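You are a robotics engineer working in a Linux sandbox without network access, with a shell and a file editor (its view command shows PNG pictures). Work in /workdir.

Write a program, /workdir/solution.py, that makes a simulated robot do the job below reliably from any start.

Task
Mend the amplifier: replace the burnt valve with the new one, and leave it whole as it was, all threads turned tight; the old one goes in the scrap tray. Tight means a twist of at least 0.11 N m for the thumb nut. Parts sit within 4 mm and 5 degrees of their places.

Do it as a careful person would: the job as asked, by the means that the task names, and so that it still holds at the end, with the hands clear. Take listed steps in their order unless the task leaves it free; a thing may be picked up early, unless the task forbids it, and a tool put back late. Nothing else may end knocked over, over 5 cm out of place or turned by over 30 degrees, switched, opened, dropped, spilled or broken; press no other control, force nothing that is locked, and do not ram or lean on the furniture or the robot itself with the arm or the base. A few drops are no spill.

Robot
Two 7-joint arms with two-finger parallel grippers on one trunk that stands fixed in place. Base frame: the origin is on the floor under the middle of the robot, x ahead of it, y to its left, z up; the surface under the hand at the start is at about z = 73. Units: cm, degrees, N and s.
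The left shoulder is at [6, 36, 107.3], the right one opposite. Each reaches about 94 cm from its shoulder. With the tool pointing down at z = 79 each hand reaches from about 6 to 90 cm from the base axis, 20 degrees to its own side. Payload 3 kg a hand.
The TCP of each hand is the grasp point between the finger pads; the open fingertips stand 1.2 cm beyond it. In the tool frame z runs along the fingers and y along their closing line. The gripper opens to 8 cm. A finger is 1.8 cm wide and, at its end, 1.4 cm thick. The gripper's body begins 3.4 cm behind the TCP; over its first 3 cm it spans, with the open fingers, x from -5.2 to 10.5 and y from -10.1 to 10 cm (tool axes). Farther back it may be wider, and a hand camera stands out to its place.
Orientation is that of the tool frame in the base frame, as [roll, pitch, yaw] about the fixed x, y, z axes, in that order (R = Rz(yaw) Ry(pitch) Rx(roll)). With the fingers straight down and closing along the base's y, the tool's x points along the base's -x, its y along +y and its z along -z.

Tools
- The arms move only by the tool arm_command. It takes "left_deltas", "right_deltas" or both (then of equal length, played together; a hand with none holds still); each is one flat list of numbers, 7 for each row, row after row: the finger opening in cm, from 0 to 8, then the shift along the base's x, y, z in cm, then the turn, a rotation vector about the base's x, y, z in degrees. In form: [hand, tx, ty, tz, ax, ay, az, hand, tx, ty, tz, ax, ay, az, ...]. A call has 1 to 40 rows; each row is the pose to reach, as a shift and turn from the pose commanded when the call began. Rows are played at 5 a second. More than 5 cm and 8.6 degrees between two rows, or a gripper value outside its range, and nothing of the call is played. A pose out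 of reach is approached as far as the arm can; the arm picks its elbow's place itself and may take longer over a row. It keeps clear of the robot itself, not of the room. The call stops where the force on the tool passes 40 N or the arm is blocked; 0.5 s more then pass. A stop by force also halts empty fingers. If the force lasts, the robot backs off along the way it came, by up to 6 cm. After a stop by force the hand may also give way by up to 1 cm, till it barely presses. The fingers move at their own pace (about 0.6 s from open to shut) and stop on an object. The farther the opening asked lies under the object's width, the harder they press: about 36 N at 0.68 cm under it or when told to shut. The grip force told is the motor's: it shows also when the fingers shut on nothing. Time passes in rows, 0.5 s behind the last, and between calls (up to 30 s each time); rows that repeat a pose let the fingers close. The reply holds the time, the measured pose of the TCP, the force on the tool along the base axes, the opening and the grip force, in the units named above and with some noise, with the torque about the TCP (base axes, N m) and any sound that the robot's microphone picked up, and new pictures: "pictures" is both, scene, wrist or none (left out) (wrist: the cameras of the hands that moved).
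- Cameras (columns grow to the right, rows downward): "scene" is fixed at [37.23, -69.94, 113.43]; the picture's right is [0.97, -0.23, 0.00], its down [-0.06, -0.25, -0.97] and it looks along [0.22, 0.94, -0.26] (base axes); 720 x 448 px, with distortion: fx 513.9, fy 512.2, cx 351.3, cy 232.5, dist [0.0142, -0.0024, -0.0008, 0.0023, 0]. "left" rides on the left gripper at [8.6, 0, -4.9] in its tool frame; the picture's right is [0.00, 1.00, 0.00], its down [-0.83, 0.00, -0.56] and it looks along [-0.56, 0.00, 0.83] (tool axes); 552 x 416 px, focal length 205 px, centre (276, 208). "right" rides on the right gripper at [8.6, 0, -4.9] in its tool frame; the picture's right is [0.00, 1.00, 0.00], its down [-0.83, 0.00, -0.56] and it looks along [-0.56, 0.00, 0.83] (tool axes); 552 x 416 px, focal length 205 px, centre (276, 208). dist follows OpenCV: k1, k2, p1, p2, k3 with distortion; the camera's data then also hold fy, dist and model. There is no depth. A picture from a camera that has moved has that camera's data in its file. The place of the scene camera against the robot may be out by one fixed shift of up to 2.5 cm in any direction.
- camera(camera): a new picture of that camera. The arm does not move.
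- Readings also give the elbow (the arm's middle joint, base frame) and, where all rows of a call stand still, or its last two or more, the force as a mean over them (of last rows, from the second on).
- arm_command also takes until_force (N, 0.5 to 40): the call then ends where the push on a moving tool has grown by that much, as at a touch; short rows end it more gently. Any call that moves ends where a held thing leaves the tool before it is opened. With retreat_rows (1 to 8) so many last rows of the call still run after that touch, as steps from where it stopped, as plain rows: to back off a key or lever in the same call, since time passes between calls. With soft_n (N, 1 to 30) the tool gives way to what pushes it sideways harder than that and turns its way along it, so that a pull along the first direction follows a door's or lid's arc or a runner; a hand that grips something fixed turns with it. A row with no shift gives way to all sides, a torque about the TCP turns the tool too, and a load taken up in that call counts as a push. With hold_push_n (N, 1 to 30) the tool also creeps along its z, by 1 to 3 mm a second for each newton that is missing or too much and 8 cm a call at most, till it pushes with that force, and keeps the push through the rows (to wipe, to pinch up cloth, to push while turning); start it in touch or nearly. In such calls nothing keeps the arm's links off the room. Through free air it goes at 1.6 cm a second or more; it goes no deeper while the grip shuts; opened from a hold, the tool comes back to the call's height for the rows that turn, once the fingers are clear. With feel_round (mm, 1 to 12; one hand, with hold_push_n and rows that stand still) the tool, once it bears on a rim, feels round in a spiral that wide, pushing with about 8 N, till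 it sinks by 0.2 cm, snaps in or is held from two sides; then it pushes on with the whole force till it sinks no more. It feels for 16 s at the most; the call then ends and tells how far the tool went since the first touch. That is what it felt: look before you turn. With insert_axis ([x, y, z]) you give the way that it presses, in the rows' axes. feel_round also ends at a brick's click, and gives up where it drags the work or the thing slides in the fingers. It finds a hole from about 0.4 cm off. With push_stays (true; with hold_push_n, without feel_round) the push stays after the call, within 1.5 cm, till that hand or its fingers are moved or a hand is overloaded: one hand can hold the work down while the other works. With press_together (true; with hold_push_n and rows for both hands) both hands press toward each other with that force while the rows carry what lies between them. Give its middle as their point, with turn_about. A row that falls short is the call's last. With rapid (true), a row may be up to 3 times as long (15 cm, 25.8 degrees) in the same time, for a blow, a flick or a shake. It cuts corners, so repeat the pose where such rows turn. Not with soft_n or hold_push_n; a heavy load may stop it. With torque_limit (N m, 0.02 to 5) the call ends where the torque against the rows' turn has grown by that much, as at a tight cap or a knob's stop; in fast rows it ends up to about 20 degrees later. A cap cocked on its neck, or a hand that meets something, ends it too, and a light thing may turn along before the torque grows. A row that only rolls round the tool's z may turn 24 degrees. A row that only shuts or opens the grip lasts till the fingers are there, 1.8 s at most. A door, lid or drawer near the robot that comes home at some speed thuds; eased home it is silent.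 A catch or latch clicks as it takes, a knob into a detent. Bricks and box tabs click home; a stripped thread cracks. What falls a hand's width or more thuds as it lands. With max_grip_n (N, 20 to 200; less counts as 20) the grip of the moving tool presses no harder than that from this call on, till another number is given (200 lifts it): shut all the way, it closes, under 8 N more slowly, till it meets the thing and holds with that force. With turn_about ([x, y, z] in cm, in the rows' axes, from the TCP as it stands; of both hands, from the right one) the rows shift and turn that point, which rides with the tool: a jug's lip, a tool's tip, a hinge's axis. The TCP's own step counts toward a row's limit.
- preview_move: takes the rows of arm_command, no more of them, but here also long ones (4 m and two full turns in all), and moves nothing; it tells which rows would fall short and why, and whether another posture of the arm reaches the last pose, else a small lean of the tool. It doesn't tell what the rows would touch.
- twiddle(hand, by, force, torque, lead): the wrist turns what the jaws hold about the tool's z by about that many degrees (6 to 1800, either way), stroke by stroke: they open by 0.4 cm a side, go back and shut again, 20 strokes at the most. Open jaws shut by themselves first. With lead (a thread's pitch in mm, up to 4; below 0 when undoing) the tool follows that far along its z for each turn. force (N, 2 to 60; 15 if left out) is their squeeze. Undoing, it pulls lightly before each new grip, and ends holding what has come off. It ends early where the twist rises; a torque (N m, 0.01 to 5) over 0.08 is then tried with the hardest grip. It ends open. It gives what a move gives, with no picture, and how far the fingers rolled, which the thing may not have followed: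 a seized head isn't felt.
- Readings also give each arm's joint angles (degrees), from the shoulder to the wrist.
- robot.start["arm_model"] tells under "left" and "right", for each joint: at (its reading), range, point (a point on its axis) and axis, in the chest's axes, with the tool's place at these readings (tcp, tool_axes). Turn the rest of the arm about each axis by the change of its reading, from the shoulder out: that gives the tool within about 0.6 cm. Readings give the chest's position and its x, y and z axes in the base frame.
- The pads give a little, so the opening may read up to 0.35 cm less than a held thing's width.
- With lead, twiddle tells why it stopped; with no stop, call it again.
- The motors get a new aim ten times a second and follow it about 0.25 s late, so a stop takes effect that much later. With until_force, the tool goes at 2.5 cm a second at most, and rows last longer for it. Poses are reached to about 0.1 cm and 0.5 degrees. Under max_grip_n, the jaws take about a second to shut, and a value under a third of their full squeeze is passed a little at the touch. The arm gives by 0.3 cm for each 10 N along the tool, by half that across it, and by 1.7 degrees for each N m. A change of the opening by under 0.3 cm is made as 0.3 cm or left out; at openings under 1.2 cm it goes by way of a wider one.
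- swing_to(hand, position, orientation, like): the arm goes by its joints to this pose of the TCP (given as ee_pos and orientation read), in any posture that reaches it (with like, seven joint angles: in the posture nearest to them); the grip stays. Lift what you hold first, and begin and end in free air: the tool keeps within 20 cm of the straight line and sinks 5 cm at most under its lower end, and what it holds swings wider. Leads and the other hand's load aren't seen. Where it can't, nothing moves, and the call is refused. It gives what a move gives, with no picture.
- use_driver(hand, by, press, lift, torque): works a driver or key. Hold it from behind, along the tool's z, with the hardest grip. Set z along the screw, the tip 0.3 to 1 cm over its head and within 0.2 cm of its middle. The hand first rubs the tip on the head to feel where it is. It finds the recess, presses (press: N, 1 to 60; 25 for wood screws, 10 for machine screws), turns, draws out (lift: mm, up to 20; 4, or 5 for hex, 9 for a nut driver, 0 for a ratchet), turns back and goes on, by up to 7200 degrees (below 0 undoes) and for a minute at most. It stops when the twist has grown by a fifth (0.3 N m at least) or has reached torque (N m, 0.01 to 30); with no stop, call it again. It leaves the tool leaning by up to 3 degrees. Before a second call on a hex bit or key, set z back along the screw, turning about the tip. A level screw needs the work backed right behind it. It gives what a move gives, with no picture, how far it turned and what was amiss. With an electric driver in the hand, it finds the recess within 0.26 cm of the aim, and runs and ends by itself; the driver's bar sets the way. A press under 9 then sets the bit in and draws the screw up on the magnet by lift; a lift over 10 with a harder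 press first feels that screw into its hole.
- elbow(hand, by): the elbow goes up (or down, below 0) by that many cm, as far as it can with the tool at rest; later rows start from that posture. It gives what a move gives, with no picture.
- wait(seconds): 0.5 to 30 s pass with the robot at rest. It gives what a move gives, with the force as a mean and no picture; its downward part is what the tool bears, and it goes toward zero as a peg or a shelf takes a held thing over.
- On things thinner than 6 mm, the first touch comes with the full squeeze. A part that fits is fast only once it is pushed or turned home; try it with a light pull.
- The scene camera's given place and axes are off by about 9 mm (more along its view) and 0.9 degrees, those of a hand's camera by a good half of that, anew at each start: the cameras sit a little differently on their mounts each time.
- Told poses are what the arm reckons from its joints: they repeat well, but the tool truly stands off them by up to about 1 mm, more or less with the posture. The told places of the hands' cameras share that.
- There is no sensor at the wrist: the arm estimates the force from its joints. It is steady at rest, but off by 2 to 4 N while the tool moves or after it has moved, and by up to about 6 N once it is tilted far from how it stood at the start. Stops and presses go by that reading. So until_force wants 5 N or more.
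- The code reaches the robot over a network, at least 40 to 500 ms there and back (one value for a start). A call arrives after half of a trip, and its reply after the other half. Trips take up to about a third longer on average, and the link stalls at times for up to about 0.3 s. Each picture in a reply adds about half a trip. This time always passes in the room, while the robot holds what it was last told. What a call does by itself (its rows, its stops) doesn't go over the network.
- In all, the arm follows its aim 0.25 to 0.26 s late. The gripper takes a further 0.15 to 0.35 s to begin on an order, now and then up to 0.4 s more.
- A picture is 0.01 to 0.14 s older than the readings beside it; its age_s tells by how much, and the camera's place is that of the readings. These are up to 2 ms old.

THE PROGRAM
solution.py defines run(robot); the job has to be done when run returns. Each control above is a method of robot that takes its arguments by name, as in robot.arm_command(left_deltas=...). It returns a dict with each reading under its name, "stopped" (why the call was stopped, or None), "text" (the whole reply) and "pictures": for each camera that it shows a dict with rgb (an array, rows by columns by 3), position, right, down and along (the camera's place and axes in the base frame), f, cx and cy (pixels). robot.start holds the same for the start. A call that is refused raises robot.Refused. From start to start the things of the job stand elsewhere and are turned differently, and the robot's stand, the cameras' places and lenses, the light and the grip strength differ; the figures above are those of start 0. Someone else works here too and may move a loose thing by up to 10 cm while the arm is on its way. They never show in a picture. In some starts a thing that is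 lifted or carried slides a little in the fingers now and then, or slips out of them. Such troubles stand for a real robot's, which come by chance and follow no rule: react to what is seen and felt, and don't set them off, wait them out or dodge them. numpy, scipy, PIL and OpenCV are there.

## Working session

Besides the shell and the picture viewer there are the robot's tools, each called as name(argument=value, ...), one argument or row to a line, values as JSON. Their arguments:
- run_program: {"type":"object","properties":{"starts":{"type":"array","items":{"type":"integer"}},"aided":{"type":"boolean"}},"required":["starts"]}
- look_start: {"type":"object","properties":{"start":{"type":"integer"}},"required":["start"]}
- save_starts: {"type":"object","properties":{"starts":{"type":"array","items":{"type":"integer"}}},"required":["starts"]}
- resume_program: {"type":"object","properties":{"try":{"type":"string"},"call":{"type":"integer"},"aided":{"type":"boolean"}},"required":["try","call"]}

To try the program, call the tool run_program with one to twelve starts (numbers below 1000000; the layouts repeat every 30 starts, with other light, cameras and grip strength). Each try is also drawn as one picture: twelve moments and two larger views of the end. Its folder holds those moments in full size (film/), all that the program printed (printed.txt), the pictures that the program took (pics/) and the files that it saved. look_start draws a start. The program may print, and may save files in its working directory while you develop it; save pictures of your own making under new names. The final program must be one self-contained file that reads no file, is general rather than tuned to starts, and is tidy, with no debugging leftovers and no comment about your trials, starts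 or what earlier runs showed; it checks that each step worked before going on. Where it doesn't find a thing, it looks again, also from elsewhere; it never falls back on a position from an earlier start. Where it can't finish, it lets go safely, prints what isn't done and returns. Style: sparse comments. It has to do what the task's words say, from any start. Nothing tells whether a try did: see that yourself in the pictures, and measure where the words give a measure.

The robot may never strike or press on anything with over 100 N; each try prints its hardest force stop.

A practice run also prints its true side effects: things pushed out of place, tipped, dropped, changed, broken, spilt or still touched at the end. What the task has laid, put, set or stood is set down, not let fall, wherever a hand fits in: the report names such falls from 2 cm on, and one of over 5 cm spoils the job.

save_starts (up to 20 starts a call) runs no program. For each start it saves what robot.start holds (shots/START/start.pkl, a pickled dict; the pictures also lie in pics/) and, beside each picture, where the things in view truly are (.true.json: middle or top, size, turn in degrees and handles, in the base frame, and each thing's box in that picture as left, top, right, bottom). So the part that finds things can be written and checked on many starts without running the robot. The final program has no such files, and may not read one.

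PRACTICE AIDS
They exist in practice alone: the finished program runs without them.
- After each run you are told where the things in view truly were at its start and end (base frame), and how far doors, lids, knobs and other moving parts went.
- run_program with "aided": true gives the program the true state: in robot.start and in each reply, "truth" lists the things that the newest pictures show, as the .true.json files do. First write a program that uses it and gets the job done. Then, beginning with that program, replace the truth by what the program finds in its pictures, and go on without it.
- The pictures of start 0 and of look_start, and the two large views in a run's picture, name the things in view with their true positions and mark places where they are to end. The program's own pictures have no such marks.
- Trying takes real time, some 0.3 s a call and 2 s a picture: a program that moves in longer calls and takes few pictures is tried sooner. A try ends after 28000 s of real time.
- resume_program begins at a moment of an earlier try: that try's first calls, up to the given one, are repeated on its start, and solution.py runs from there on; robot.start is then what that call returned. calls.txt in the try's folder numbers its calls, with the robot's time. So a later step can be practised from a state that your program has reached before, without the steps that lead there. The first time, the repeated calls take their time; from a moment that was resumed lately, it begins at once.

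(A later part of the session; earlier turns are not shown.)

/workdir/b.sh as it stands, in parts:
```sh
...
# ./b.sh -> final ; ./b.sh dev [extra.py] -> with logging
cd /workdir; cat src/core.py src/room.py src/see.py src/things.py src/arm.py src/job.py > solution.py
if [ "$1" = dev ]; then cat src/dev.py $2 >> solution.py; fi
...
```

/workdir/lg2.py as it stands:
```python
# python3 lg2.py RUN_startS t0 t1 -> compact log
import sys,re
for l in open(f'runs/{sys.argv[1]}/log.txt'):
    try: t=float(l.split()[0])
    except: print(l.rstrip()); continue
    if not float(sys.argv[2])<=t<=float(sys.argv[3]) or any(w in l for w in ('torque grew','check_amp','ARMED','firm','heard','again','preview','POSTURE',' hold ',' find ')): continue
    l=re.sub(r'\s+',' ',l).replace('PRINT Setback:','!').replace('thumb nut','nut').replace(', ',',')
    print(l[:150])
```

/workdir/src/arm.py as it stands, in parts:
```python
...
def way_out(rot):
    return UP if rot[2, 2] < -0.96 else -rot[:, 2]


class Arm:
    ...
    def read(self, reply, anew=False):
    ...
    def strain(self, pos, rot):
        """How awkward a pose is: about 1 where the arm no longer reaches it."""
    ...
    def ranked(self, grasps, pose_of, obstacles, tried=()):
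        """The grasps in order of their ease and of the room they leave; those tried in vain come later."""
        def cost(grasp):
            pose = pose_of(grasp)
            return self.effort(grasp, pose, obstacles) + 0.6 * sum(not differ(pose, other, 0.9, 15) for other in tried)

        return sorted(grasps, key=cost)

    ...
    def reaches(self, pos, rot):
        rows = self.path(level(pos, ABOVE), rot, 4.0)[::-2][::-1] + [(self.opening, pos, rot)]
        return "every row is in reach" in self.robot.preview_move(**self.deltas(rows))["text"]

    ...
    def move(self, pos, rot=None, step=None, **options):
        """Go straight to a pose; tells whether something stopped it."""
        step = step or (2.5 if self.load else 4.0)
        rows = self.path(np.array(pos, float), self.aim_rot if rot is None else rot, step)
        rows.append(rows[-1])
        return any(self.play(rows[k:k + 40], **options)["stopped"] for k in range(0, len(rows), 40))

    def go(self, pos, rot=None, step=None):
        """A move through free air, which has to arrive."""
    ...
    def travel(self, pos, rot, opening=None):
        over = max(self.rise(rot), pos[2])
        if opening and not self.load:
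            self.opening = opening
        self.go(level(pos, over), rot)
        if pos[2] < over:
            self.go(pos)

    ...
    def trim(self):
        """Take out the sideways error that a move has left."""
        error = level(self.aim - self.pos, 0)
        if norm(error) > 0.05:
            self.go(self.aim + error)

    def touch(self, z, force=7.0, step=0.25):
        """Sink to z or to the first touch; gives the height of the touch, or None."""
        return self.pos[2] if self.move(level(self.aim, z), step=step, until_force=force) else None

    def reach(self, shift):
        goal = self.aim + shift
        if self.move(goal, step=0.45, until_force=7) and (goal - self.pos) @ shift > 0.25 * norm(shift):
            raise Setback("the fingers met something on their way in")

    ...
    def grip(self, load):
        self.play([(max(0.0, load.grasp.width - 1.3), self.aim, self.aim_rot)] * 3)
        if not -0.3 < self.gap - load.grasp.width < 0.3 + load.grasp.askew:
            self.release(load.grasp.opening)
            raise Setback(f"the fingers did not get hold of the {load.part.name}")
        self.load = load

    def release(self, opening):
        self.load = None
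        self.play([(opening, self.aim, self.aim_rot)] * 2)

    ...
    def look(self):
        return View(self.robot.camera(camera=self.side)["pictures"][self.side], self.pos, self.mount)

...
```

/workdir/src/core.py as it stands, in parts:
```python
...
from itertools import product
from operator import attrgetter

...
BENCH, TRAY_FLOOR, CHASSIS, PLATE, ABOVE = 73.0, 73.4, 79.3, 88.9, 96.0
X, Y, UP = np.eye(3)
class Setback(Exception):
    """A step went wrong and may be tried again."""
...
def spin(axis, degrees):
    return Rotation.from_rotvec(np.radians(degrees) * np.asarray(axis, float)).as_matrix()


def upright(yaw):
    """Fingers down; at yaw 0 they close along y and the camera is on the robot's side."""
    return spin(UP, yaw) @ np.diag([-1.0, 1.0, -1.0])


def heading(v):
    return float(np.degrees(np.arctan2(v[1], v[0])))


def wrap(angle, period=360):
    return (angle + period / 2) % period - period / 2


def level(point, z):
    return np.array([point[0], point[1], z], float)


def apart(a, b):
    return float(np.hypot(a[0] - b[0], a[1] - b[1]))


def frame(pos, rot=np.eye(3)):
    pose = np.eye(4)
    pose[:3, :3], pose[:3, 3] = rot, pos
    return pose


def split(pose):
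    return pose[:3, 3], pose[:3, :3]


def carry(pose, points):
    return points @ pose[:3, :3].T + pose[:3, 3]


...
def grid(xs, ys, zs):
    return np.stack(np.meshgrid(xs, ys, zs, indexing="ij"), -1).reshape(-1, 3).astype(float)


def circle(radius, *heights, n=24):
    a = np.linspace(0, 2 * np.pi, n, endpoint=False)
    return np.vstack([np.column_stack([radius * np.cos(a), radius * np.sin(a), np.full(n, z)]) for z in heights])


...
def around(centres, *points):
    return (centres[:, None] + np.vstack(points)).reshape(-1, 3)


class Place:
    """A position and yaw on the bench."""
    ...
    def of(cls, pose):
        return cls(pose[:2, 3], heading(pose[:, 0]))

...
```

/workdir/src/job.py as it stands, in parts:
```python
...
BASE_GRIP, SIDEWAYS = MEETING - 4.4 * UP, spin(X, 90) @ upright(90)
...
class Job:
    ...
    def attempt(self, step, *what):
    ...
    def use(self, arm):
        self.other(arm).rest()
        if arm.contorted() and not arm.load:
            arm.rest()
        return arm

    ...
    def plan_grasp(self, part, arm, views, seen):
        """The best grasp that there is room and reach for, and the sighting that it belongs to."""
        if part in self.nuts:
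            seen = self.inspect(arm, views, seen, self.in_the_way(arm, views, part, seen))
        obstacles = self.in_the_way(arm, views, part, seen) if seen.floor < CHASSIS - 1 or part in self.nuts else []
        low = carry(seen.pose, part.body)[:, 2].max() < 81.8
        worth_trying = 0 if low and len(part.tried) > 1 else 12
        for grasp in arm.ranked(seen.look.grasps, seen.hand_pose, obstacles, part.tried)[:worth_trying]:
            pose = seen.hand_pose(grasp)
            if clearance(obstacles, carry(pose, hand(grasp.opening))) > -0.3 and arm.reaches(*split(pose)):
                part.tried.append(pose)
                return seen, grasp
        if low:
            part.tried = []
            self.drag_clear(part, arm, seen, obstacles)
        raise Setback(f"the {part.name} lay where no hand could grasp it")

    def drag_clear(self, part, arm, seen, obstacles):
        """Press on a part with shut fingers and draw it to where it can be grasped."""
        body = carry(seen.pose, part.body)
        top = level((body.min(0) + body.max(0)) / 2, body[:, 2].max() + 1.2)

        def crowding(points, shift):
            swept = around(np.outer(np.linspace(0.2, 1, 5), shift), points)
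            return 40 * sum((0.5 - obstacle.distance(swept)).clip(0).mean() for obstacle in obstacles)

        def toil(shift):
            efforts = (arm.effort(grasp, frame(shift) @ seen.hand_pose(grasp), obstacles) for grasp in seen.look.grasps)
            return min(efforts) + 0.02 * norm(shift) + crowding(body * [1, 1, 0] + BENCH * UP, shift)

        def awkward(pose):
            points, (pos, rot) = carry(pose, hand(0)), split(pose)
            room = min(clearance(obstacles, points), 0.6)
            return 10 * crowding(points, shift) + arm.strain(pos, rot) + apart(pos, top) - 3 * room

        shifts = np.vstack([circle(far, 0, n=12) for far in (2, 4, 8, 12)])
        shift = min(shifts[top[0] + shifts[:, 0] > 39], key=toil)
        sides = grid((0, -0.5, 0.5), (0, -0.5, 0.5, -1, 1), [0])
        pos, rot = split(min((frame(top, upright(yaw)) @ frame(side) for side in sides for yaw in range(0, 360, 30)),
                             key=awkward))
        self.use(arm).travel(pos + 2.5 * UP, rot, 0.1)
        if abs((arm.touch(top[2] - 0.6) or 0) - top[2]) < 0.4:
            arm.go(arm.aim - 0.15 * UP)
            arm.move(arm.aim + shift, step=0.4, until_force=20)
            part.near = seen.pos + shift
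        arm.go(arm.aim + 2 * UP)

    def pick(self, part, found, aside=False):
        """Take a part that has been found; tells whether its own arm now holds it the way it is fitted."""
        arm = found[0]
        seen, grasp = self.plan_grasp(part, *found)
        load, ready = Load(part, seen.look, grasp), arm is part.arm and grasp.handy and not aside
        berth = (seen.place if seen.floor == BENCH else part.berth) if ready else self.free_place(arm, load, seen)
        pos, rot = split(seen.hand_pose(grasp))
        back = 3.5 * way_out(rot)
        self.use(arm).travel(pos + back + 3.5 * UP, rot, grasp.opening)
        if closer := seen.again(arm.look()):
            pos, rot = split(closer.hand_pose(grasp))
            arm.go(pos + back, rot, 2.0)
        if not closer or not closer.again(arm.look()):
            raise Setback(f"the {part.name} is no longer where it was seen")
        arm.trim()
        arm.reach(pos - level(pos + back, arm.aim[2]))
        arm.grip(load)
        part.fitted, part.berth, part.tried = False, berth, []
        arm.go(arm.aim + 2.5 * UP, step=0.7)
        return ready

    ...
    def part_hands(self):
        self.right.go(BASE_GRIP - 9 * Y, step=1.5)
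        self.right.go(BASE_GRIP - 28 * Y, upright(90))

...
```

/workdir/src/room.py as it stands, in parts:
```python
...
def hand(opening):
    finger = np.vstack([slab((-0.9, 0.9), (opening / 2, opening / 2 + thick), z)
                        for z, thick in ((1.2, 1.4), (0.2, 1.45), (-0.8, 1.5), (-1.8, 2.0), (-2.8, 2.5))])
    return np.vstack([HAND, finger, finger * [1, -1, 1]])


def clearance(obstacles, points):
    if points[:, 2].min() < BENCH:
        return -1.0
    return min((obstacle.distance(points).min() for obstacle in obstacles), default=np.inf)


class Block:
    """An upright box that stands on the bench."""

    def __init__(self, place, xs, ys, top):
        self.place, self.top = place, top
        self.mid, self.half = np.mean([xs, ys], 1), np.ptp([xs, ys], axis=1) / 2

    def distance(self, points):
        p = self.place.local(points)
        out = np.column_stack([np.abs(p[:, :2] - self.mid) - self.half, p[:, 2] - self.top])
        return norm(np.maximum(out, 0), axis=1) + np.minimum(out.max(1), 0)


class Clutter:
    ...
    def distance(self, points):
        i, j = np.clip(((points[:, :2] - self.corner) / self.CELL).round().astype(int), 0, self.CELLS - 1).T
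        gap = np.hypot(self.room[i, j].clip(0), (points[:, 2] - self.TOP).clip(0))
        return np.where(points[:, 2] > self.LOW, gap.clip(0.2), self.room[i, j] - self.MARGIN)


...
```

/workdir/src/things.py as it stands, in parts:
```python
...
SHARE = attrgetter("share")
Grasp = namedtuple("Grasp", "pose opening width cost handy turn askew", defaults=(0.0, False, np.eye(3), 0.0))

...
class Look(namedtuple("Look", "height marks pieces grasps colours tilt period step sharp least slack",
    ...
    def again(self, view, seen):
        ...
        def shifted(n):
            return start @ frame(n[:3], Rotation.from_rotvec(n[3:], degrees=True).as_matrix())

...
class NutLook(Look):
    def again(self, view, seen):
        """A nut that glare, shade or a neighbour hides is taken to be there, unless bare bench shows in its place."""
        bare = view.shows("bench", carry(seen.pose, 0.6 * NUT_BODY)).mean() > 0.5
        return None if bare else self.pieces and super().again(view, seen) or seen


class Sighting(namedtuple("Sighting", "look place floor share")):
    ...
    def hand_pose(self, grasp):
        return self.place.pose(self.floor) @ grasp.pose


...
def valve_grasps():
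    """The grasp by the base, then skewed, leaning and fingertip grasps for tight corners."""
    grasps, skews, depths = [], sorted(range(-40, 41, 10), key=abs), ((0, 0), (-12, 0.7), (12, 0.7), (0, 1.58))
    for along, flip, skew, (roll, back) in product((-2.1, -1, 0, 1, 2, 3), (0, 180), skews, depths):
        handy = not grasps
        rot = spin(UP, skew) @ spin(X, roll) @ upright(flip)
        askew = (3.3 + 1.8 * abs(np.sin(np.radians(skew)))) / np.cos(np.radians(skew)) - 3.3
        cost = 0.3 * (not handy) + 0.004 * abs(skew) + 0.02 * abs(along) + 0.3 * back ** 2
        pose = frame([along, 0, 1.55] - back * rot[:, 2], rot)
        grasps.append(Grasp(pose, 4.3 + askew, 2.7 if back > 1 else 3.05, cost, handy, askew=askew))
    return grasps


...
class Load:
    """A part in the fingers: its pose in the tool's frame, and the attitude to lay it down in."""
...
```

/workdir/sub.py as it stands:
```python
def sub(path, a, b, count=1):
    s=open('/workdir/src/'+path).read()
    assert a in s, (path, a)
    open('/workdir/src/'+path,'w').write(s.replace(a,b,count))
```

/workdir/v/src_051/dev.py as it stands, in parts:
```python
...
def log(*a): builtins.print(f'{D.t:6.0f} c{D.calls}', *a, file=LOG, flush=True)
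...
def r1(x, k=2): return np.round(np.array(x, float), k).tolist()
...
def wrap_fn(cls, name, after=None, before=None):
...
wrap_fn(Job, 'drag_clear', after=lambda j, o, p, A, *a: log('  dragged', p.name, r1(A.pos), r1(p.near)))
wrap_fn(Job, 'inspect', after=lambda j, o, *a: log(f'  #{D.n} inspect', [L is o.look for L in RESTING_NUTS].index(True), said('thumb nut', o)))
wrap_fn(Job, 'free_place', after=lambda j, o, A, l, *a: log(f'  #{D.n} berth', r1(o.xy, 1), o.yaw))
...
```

```bash
cd /workdir
python3 - <<'E'
from sub import sub
sub('things.py','''Grasp = namedtuple("Grasp", "pose opening width cost handy turn askew", defaults=(0.0, False, np.eye(3), 0.0))''',
'''Grasp = namedtuple("Grasp", "pose opening width cost handy turn askew weak", defaults=(0, False, np.eye(3), 0, False))''')
sub('things.py','''        grasps.append(Grasp(pose, 4.3 + askew, 2.7 if back > 1 else 3.05, cost, handy, askew=askew))''',
'''        grasps.append(Grasp(pose, 4.3 + askew, 2.6 if back > 1 else 3.05, cost, handy, askew=askew, weak=back > 1))''')
sub('room.py','''class Block:''','''def crowding(obstacles, points, shift):
    """How much the points rub against obstacles when they are shifted."""
    swept = around(np.outer(np.linspace(0.2, 1, 5), shift), points)
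    return 40 * sum((0.5 - obstacle.distance(swept)).clip(0).mean() for obstacle in obstacles)


class Block:''')
s=open('src/job.py').read()
a=s.index('        low = carry(seen.pose, part.body)'); b=s.index('    def pick(self')
s=s[:a]+'''        low = carry(seen.pose, part.body)[:, 2].max() < 81.8
        worth_trying = 0 if low and len(part.tried) > 1 else 12
        for grasp in arm.ranked(seen.look.grasps, seen.hand_pose, obstacles, part.tried)[:worth_trying]:
            pose = seen.hand_pose(grasp)
            if clearance(obstacles, carry(pose, hand(grasp.opening))) > -0.3 and arm.reaches(*split(pose)):
                part.tried.append(pose)
                if not grasp.weak:
                    return seen, grasp
                self.slide_clear(part, arm, seen, grasp, obstacles)
                break
        else:
            if low:
                part.tried = []
                self.drag_clear(part, arm, seen, obstacles)
        raise Setback(f"the {part.name} lay where no hand could grasp it")

    def escapes(self, part, arm, seen, obstacles):
        """Shifts along the bench, each with what it costs to bring a part there and to grasp it."""
        footprint = carry(seen.pose, part.body) * [1, 1, 0] + BENCH * UP
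        grasps = sorted(seen.look.grasps, key=attrgetter("cost"))[:30]
        for shift in np.vstack([circle(far, 0, n=12) for far in (2, 4, 8, 12)]):
            if (seen.pos + shift)[0] > 39:
                effort = min(arm.effort(grasp, frame(shift) @ seen.hand_pose(grasp), obstacles) for grasp in grasps)
                yield effort + 0.02 * norm(shift) + crowding(obstacles, footprint, shift), shift

    def slide_clear(self, part, arm, seen, grasp, obstacles):
        """Pinch a valve that only the fingertips reach, and slide it to where it can be grasped."""
        (pos, rot), skew = split(seen.hand_pose(grasp)), wrap(heading(grasp.pose[:, 1]) - 90, 180)
        ways = []
        for turn in (0, -15, 15, -30, 30):
            turned = frame(pos, spin(UP, skew + turn)) @ frame(-pos) @ seen.place.pose()
            fingers = carry(frame(pos, spin(UP, turn) @ rot), hand(grasp.width))
            for cost, shift in self.escapes(part, arm, seen._replace(place=Place.of(turned)), obstacles):
                blocked = clearance(obstacles, around(np.outer(np.linspace(0, 1, 8), shift), fingers)) < 0
                ways.append((cost + 0.004 * abs(turn) + 5 * blocked, turn, shift))
        _, turn, shift = min(ways, key=itemgetter(0))
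        self.close_on(arm, part, seen, grasp)
        arm.load = None
        arm.move(arm.aim + shift / 12, spin(UP, turn) @ arm.aim_rot, step=0.1, until_force=30)
        arm.move(level(pos + shift, arm.aim[2]), step=0.4, until_force=30)
        arm.release(grasp.opening)
        part.near, part.tried = seen.pos + shift, []

    def drag_clear(self, part, arm, seen, obstacles):
        """Press on a part with shut fingers and draw it to where it can be grasped."""
        body = carry(seen.pose, part.body)
        top = level((body.min(0) + body.max(0)) / 2, body[:, 2].max() + 1.2)
        _, shift = min(self.escapes(part, arm, seen, obstacles), key=itemgetter(0))

        def awkward(pose):
            points, (pos, rot) = carry(pose, hand(0)), split(pose)
            room = min(clearance(obstacles, points), 0.6)
            return 10 * crowding(obstacles, points, shift) + arm.strain(pos, rot) + apart(pos, top) - 3 * room

        sides = grid((0, -0.5, 0.5), (0, -0.5, 0.5, -1, 1), [0])
        pos, rot = split(min((frame(top, upright(yaw)) @ frame(side) for side in sides for yaw in range(0, 360, 30)),
                             key=awkward))
        self.use(arm).travel(pos + 2.5 * UP, rot, 0.1)
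        if abs((arm.touch(top[2] - 0.6) or 0) - top[2]) < 0.4:
            arm.go(arm.aim - 0.15 * UP)
            arm.move(arm.aim + shift, step=0.4, until_force=20)
            part.near = seen.pos + shift
        arm.go(arm.aim + 2 * UP)

    def close_on(self, arm, part, seen, grasp):
        """Come up to a part, looking twice more on the way, and grip it."""
        pos, rot = split(seen.hand_pose(grasp))
        back = 3.5 * way_out(rot)
        self.use(arm).travel(pos + back + 3.5 * UP, rot, grasp.opening)
        if closer := seen.again(arm.look()):
            pos, rot = split(closer.hand_pose(grasp))
            arm.go(pos + back, rot, 2.0)
        if not closer or not closer.again(arm.look()):
            raise Setback(f"the {part.name} is no longer where it was seen")
        arm.trim()
        arm.reach(pos - level(pos + back, arm.aim[2]))
        arm.grip(Load(part, seen.look, grasp))

'''+s[b:]
a=s.index('''        pos, rot = split(seen.hand_pose(grasp))
        back = 3.5 * way_out(rot)''', s.index('    def pick(self')); b=s.index('        part.fitted, part.berth, part.tried = False, berth, []')
s=s[:a]+'        self.close_on(arm, part, seen, grasp)\n'+s[b:]
open('src/job.py','w').write(s)
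sub('core.py','from operator import attrgetter','from operator import attrgetter, itemgetter')
sub('dev.py','''wrap_fn(Job, 'inspect',''','''wrap_fn(Job, 'slide_clear', after=lambda j, o, p, A, *a: log('  slid', p.name, r1(A.pos), r1(A.rot[:, 1]), r1(p.near)))
wrap_fn(Job, 'inspect',''')
E
awk 'length>120' src/{core,room,see,things,arm,job}.py
cat > e19.py <<'E'
def experiment(robot):
    job = Job(robot)
    job.attempt(job.calibrate, job.right); job.left.amp = job.right.amp
    globals()['TRIES'] = 6
    job.attempt(job.fetch, job.valve)
    A = job.right
    for pos in (BASE_GRIP - 12 * Y,):
        A.travel(pos, upright(90)); A.go(BASE_GRIP - 6 * Y, SIDEWAYS); A.go(BASE_GRIP); log('SIDEWAYS', A.joints, r1(A.rot[:, 0]))
    job.part_hands()
    job.attempt(job.finish)
E
./b.sh dev e19.py
```

```text
1891 solution.py
```

run_program(
  starts=[25,55,85],
  aided=true,
)

```text
start 25: the program ran to its end; ended at 142 s after 64 calls; force stops 0; side effects: none; picture: runs/053_start25/film.png
truly, at the start (base frame, cm): valve cage middle [58.6, 4.0, 85.5], turned -90.0 degrees; valve middle [58.6, 5.2, 83.3], turned -90.0 degrees; valve middle [60.1, -12.7, 74.5], turned -153.0 degrees; thumb nut middle [55.8, 12.8, 89.5], turned -90.0 degrees; thumb nut middle [61.4, 12.8, 89.5], turned -90.0 degrees; thumb nut middle [55.8, -4.8, 89.5], turned -90.0 degrees; thumb nut middle [61.4, -4.8, 89.5], turned -90.0 degrees; burnt valve middle [58.6, -0.6, 83.3], turned -90.0 degrees; scrap top [68.3, -19.0, 73.4], turned -90.0 degrees; covered pickup middle [56.8, -32.3, 74.2], turned -94.0 degrees; valve holder middle [55.3, -17.5, 73.9], turned -90.0 degrees; open-coil pickup middle [56.8, -39.5, 74.2], turned -87.0 degrees; scrap tray middle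 [68.3, -19.0, 74.6], turned -90.0 degrees; tailpiece middle [71.3, -33.0, 73.7], turned -93.0 degrees; guitar bridge middle [70.8, -39.5, 73.6], turned -86.0 degrees; valve amp middle [61.2, 4.0, 81.4], turned -90.0 degrees
truly, at the end (base frame, cm): valve cage middle [58.6, 4.0, 85.5], turned -90.0 degrees; valve middle [58.6, 5.2, 83.3], turned -90.0 degrees; valve middle [60.2, -25.2, 74.5], turned 156.0 degrees; thumb nut middle [55.8, 12.8, 89.5], turned -90.0 degrees; thumb nut middle [61.4, 12.8, 89.5], turned -90.0 degrees; thumb nut middle [55.8, -4.8, 89.5], turned -90.0 degrees; thumb nut middle [61.4, -4.8, 89.5], turned -90.0 degrees; burnt valve middle [58.6, -0.6, 83.3], turned -90.0 degrees; scrap top [69.1, -18.8, 73.4], turned -85.0 degrees; saddle box middle [52.1, 50.0, 73.8], turned -94.0 degrees; open-coil pickup middle [56.8, -39.5, 74.2], turned -87.0 degrees; jack box middle [59.7, 49.8, 73.9], turned -87.0 degrees; pick tin middle [52.3, 59.5, 73.8], turned -85.0 degrees; covered pickup middle [56.8, -32.3, 74.2], turned -94.0 degrees; pin box middle [59.9, 59.2, 73.8], turned -96.0 degrees; brown parts box right side middle [44.9, 68.9, 73.1], turned to 0.0 degrees (shut 90.0, open 0.0)
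truly, parts that move: brown parts box right side turns from 90 (shut) to 0 (open) degrees: 0 at the start, 0 to 0 on the way, 0 at the end; brown parts box right back ear turns from 90 (shut) to 0 (open) degrees: 0 at the start, 0 to 0 on the way, 0 at the end
69 Setback: the new valve lay where no hand could grasp it

start 55: the program ran to its end; ended at 165 s after 65 calls; force stops 0; side effects: none; picture: runs/053_start55/film.png
truly, at the start (base frame, cm): valve cage middle [58.6, 4.0, 85.5], turned -90.0 degrees; valve middle [60.1, -12.7, 74.5], turned -153.0 degrees; thumb nut middle [55.8, 12.8, 89.5], turned -90.0 degrees; thumb nut middle [61.4, 12.8, 89.5], turned -90.0 degrees; thumb nut middle [55.8, -4.8, 89.5], turned -90.0 degrees; thumb nut middle [61.4, -4.8, 89.5], turned -90.0 degrees; burnt valve middle [58.6, -0.6, 83.3], turned -90.0 degrees; scrap top [68.3, -19.0, 73.4], turned -90.0 degrees; valve holder middle [55.3, -17.5, 73.9], turned -90.0 degrees; covered pickup middle [56.8, -32.3, 74.2], turned -94.0 degrees
truly, at the end (base frame, cm): valve cage middle [58.6, 4.0, 85.5], turned -90.0 degrees; valve middle [58.6, 5.2, 83.3], turned -90.0 degrees; valve middle [60.2, -25.0, 74.5], turned 169.0 degrees; thumb nut middle [55.8, 12.8, 89.5], turned -90.0 degrees; thumb nut middle [61.4, 12.8, 89.5], turned -90.0 degrees; thumb nut middle [55.8, -4.8, 89.5], turned -90.0 degrees; thumb nut middle [61.4, -4.8, 89.5], turned -90.0 degrees; burnt valve middle [58.6, -0.6, 83.3], turned -90.0 degrees; scrap top [69.0, -18.8, 73.4], turned -86.0 degrees; saddle box middle [52.1, 50.0, 73.8], turned -94.0 degrees; open-coil pickup middle [56.8, -39.5, 74.2], turned -87.0 degrees; jack box middle [59.7, 49.8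, 73.9], turned -87.0 degrees; pick tin middle [52.3, 59.5, 73.8], turned -85.0 degrees; covered pickup middle [56.8, -32.3, 74.2], turned -94.0 degrees; pin box middle [59.9, 59.2, 73.8], turned -96.0 degrees; brown parts box right side middle [44.9, 68.9, 73.1], turned to 0.0 degrees (shut 90.0, open 0.0)
truly, parts that move: brown parts box right side turns from 90 (shut) to 0 (open) degrees: 0 at the start, 0 to 0 on the way, 0 at the end; brown parts box right back ear turns from 90 (shut) to 0 (open) degrees: 0 at the start, 0 to 0 on the way, 0 at the end; brown parts box right front ear turns from 90 (shut) to 0 (open) degrees: -0 at the start, -0 to -0 on the way, -0 at the end
78 Setback: the new valve lay where no hand could grasp it

start 85: the program ran to its end; ended at 191 s after 89 calls; force stops 0; side effects: va holder was pushed out of place; picture: runs/053_start85/film.png
truly, at the start (base frame, cm): valve cage middle [58.6, 4.0, 85.5], turned -90.0 degrees; valve middle [58.6, 5.2, 83.3], turned -90.0 degrees; valve middle [60.1, -12.7, 74.5], turned -153.0 degrees; thumb nut middle [55.8, 12.8, 89.5], turned -90.0 degrees; thumb nut middle [61.4, 12.8, 89.5], turned -90.0 degrees; thumb nut middle [55.8, -4.8, 89.5], turned -90.0 degrees; thumb nut middle [61.4, -4.8, 89.5], turned -90.0 degrees; burnt valve middle [58.6, -0.6, 83.3], turned -90.0 degrees; scrap top [68.3, -19.0, 73.4], turned -90.0 degrees; valve holder middle [55.3, -17.5, 73.9], turned -90.0 degrees; covered pickup middle [56.8, -32.3, 74.2], turned -94.0 degrees; scrap tray middle [68.3, -19.0, 74.6], turned -90.0 degrees; valve amp middle [61.2, 4.0, 81.4], turned -90.0 degrees; open-coil pickup middle [56.8, -39.5, 74.2], turned -87.0 degrees; tailpiece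 middle [71.3, -33.0, 73.7], turned -93.0 degrees; leaflet middle [89.8, 10.9, 86.3], turned -81.0 degrees
truly, at the end (base frame, cm): valve cage middle [58.6, 4.0, 85.5], turned -90.0 degrees; valve middle [58.6, 5.2, 83.3], turned -90.0 degrees; valve middle [41.3, -10.9, 74.5], turned -71.0 degrees; thumb nut middle [55.8, 12.8, 89.5], turned -90.0 degrees; thumb nut middle [61.4, 12.8, 89.5], turned -90.0 degrees; thumb nut middle [55.8, -4.8, 89.5], turned -90.0 degrees; thumb nut middle [61.4, -4.8, 89.5], turned -90.0 degrees; burnt valve middle [58.6, -0.6, 83.3], turned -90.0 degrees; scrap top [69.6, -19.3, 73.4], turned -93.0 degrees; saddle box middle [52.1, 50.0, 73.8], turned -94.0 degrees; open-coil pickup middle [56.8, -39.5, 74.2], turned -87.0 degrees; jack box middle [59.7, 49.8, 73.9], turned -87.0 degrees; pick tin middle [52.3, 59.5, 73.8], turned -85.0 degrees; covered pickup middle [56.8, -32.3, 74.2], turned -94.0 degrees; pin box middle [59.9, 59.2, 73.8], turned -96.0 degrees; brown parts box right side middle [44.9, 68.9, 73.1], turned to 0.0 degrees (shut 90.0, open 0.0)
truly, parts that move: brown parts box right side turns from 90 (shut) to 0 (open) degrees: 0 at the start, 0 to 0 on the way, 0 at the end; brown parts box right back ear turns from 90 (shut) to 0 (open) degrees: 0 at the start, 0 to 0 on the way, 0 at the end
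74 Setback: the new valve lay where no hand could grasp it
```

```bash
cd /workdir; ls; wc -l src/*.py; python3 lg2.py 053_start85 0 200 | head -120
```

```text
__pycache__
b.sh
base.py
crop.py
data.py
e.py
e1.py
e10.py
e11.py
e12.py
e13.py
e14.py
e15.py
e16.py
e17.py
e18.py
e19.py
e2.py
e3.py
e4.py
e5.py
e6.py
e7.py
e8.py
e9.py
e9h.py
ev.py
inj.py
lg.py
lg2.py
mk.sh
mont.py
p1.py
p2.py
p3.py
p4.py
pics
rs.py
runs
shots
solution.py
src
start0
sub.py
t1.py
t10.py
t11.py
t12.py
t13.py
t14.py
t15.py
t16.py
t17.py
t18.py
t19.py
t2.py
t20.py
t21.py
t22.py
t23.py
t24.py
t25.py
t26.py
t27.py
t28.py
t29.py
t3.py
t30.py
t31.py
t32.py
t33.py
t34.py
t35.py
t36.py
t37.py
t38.py
t39.py
t4.py
t40.py
t41.py
t42.py
t43.py
t44.py
t45.py
t46.py
t47.py
t48.py
t49.py
t5.py
t50.py
t51.py
t52.py
t6.py
t7.py
t8.py
t9.py
tbl.py
tbl2.py
v
x1.py
   205 src/aided.py
   224 src/arm.py
   118 src/core.py
   135 src/dev.py
   750 src/job.py
    65 src/room.py
   206 src/see.py
   383 src/things.py
  2086 total
 0 c0 STEP 0 right 
 5 c3 #1 rough_amp [-3.2,-1.09] -0.6 alike 0.87 
 23 c15 mount [0.14,-4.05,-8.38,-0.32,-0.13,-0.06] amp [58.63,3.97,-0.02] [58.6,4.0,85.5] 
 23 c15 STEP 1 new valve 
 66 c28 grip right new valve 2.57 40.0 [60.05,-12.64,76.21] ([0.0,0.0,3.1],'z',[0.0,0.0,-1.0],'turn',0) 
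 72 c30 stop right [60.19,-16.02,77.04] the held thing left the tool; the commanded pose is now the measured o 
 74 c31 slid new valve [60.17,-16.02,77.05] [-0.97,0.22,-0.01] [60.17,-24.72,74.55] 
 74 c31 ! the new valve lay where no hand could grasp it 
 93 c44 #14 berth [41.6,-10.0] 45.0 
 108 c52 grip right new valve 2.77 38.9 [60.57,-15.1,75.03] ([0.9,-0.1,2.2],'z',[-0.15,0.14,-0.98],'turn',0) 
 120 c57 stop right [42.43,-9.45,75.03] touch 
 142 c71 grip right new valve 3.07 39.6 [39.5,-11.2,74.53] handy 
 156 c76 SIDEWAYS [12.9,11.8,10.6,142.5,110.4,78.3,-157.0] [0.0,0.0,-1.0] 
 161 c78 STEP 2 
 165 c80 NUTS [(-90.0,89.5),(-90.0,89.5),(-90.0,89.5),(-90.0,89.5)] 
 182 c85 stop right [39.51,-11.34,74.52] touch 
 190 c89 END cpu 26 
```

```bash
cd /workdir; cat src/core.py src/room.py
```

```text
"""Replace the amplifier's burnt valve: strip it, swap the valve, rebuild it. Lengths in cm, angles in degrees."""
from collections import namedtuple
from contextlib import suppress
from itertools import product
from operator import attrgetter, itemgetter

import cv2
import numpy as np
from numpy.linalg import inv, norm
from scipy.optimize import least_squares
from scipy.spatial.transform import Rotation

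BENCH, TRAY_FLOOR, CHASSIS, PLATE, ABOVE = 73.0, 73.4, 79.3, 88.9, 96.0
X, Y, UP = np.eye(3)


class Setback(Exception):
    """A step went wrong and may be tried again."""


# Geometry

def spin(axis, degrees):
    return Rotation.from_rotvec(np.radians(degrees) * np.asarray(axis, float)).as_matrix()


def upright(yaw):
    """Fingers down; at yaw 0 they close along y and the camera is on the robot's side."""
    return spin(UP, yaw) @ np.diag([-1.0, 1.0, -1.0])


def heading(v):
    return float(np.degrees(np.arctan2(v[1], v[0])))


def wrap(angle, period=360):
    return (angle + period / 2) % period - period / 2


def level(point, z):
    return np.array([point[0], point[1], z], float)


def apart(a, b):
    return float(np.hypot(a[0] - b[0], a[1] - b[1]))


def frame(pos, rot=np.eye(3)):
    pose = np.eye(4)
    pose[:3, :3], pose[:3, 3] = rot, pos
    return pose


def split(pose):
    return pose[:3, 3], pose[:3, :3]


def carry(pose, points):
    return points @ pose[:3, :3].T + pose[:3, 3]


def differ(a, b, cm, degrees):
    shift, turn = split(inv(a) @ b)
    return norm(shift) > cm or Rotation.from_matrix(turn).magnitude() > np.radians(degrees)


def grid(xs, ys, zs):
    return np.stack(np.meshgrid(xs, ys, zs, indexing="ij"), -1).reshape(-1, 3).astype(float)


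def circle(radius, *heights, n=24):
    a = np.linspace(0, 2 * np.pi, n, endpoint=False)
    return np.vstack([np.column_stack([radius * np.cos(a), radius * np.sin(a), np.full(n, z)]) for z in heights])


def corners(hx, hy, *heights):
    return grid((-hx, hx), (-hy, hy), heights)


def border(hx, hy, z):
    along = np.linspace(-0.8, 0.8, 4)
    return np.vstack([grid(hx * along, (-hy, hy), [z]), grid((-hx, hx), hy * along, [z])])


def box_edges(half, centre):
    """Points along the edges of a box, and the normals of the two faces that meet at each."""
    rows = [(centre + half * (s * one + t * two + k * along), s * one, t * two)
            for along, one, two in ((X, Y, UP), (Y, UP, X), (UP, X, Y)) for s, t in product((1, -1), repeat=2)
            for k in np.linspace(-0.85, 0.85, int(half @ along / 2) + 1)]
    return np.array(rows).transpose(1, 0, 2)


def slab(xs, ys, z):
    return grid(*(np.linspace(lo, hi, int((hi - lo) / 0.7) + 2) for lo, hi in (xs, ys)), [z])


def around(centres, *points):
    return (centres[:, None] + np.vstack(points)).reshape(-1, 3)


class Place:
    """A position and yaw on the bench."""

    def __init__(self, xy, yaw=0.0):
        self.xy, self.yaw = np.array(xy[:2], float), float(yaw)

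    @classmethod
    def of(cls, pose):
        return cls(pose[:2, 3], heading(pose[:, 0]))

    def pose(self, z=0.0):
        return frame(level(self.xy, z), spin(UP, self.yaw))

    def at(self, dx=0.0, dy=0.0, z=0.0):
        return carry(self.pose(), np.array([dx, dy, z]))

    def local(self, points):
        return carry(inv(self.pose()), points)


# Room for the hand

HAND = np.vstack([slab((-3.1, 3.1), (-10.2, 10.2), -3.4), slab((-3.1, 3.1), (-10.2, 10.2), -9.0),
                  slab((-5.2, -3.1), (-2, 2), -4.5), slab((3.1, 11), (-1.6, 1.6), -4.2),
                  *(slab((-5.5, 5.5), (-5.5, 5.5), z)[::3] for z in (-12, -18, -24))])


def hand(opening):
    finger = np.vstack([slab((-0.9, 0.9), (opening / 2, opening / 2 + thick), z)
                        for z, thick in ((1.2, 1.4), (0.2, 1.45), (-0.8, 1.5), (-1.8, 2.0), (-2.8, 2.5))])
    return np.vstack([HAND, finger, finger * [1, -1, 1]])


def clearance(obstacles, points):
    if points[:, 2].min() < BENCH:
        return -1.0
    return min((obstacle.distance(points).min() for obstacle in obstacles), default=np.inf)


def crowding(obstacles, points, shift):
    """How much the points rub against obstacles when they are shifted."""
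    swept = around(np.outer(np.linspace(0.2, 1, 5), shift), points)
    return 40 * sum((0.5 - obstacle.distance(swept)).clip(0).mean() for obstacle in obstacles)


class Block:
    """An upright box that stands on the bench."""

    def __init__(self, place, xs, ys, top):
        self.place, self.top = place, top
        self.mid, self.half = np.mean([xs, ys], 1), np.ptp([xs, ys], axis=1) / 2

    def distance(self, points):
        p = self.place.local(points)
        out = np.column_stack([np.abs(p[:, :2] - self.mid) - self.half, p[:, 2] - self.top])
        return norm(np.maximum(out, 0), axis=1) + np.minimum(out.max(1), 0)


class Clutter:
    """All that no view shows as bare bench: surely in the way up to LOW, and perhaps up to TOP."""
    CELL, CELLS, LOW, TOP, MARGIN = 0.15, 400, BENCH + 1.9, BENCH + 3.3, 0.0

    def __init__(self, views, but=None, where=None):
        span = self.CELL * (np.arange(self.CELLS) - self.CELLS / 2)
        cells = level(np.mean([view.origin for view in views], 0), BENCH) + grid(span, span, [0])
        free = np.any([view.shows("bench", cells) > 0.5 for view in views], 0)
        if but is not None:
            free |= np.all([view.covers(but, cells) for view in views], 0)
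        if where:
            free |= ~where(cells)
        free = cv2.morphologyEx(np.uint8(free).reshape(self.CELLS, -1), cv2.MORPH_CLOSE, np.ones((3, 3), np.uint8))
        self.corner = cells[0, :2]
        outside, inside = (cv2.distanceTransform(mask, cv2.DIST_L2, 5) for mask in (free, 1 - free))
        self.room = (outside - 0.5 * inside) * self.CELL

    def distance(self, points):
        i, j = np.clip(((points[:, :2] - self.corner) / self.CELL).round().astype(int), 0, self.CELLS - 1).T
        gap = np.hypot(self.room[i, j].clip(0), (points[:, 2] - self.TOP).clip(0))
        return np.where(points[:, 2] > self.LOW, gap.clip(0.2), self.room[i, j] - self.MARGIN)


class TallClutter(Clutter):
    LOW, TOP, MARGIN = 95.0, 95.0, 0.6
```

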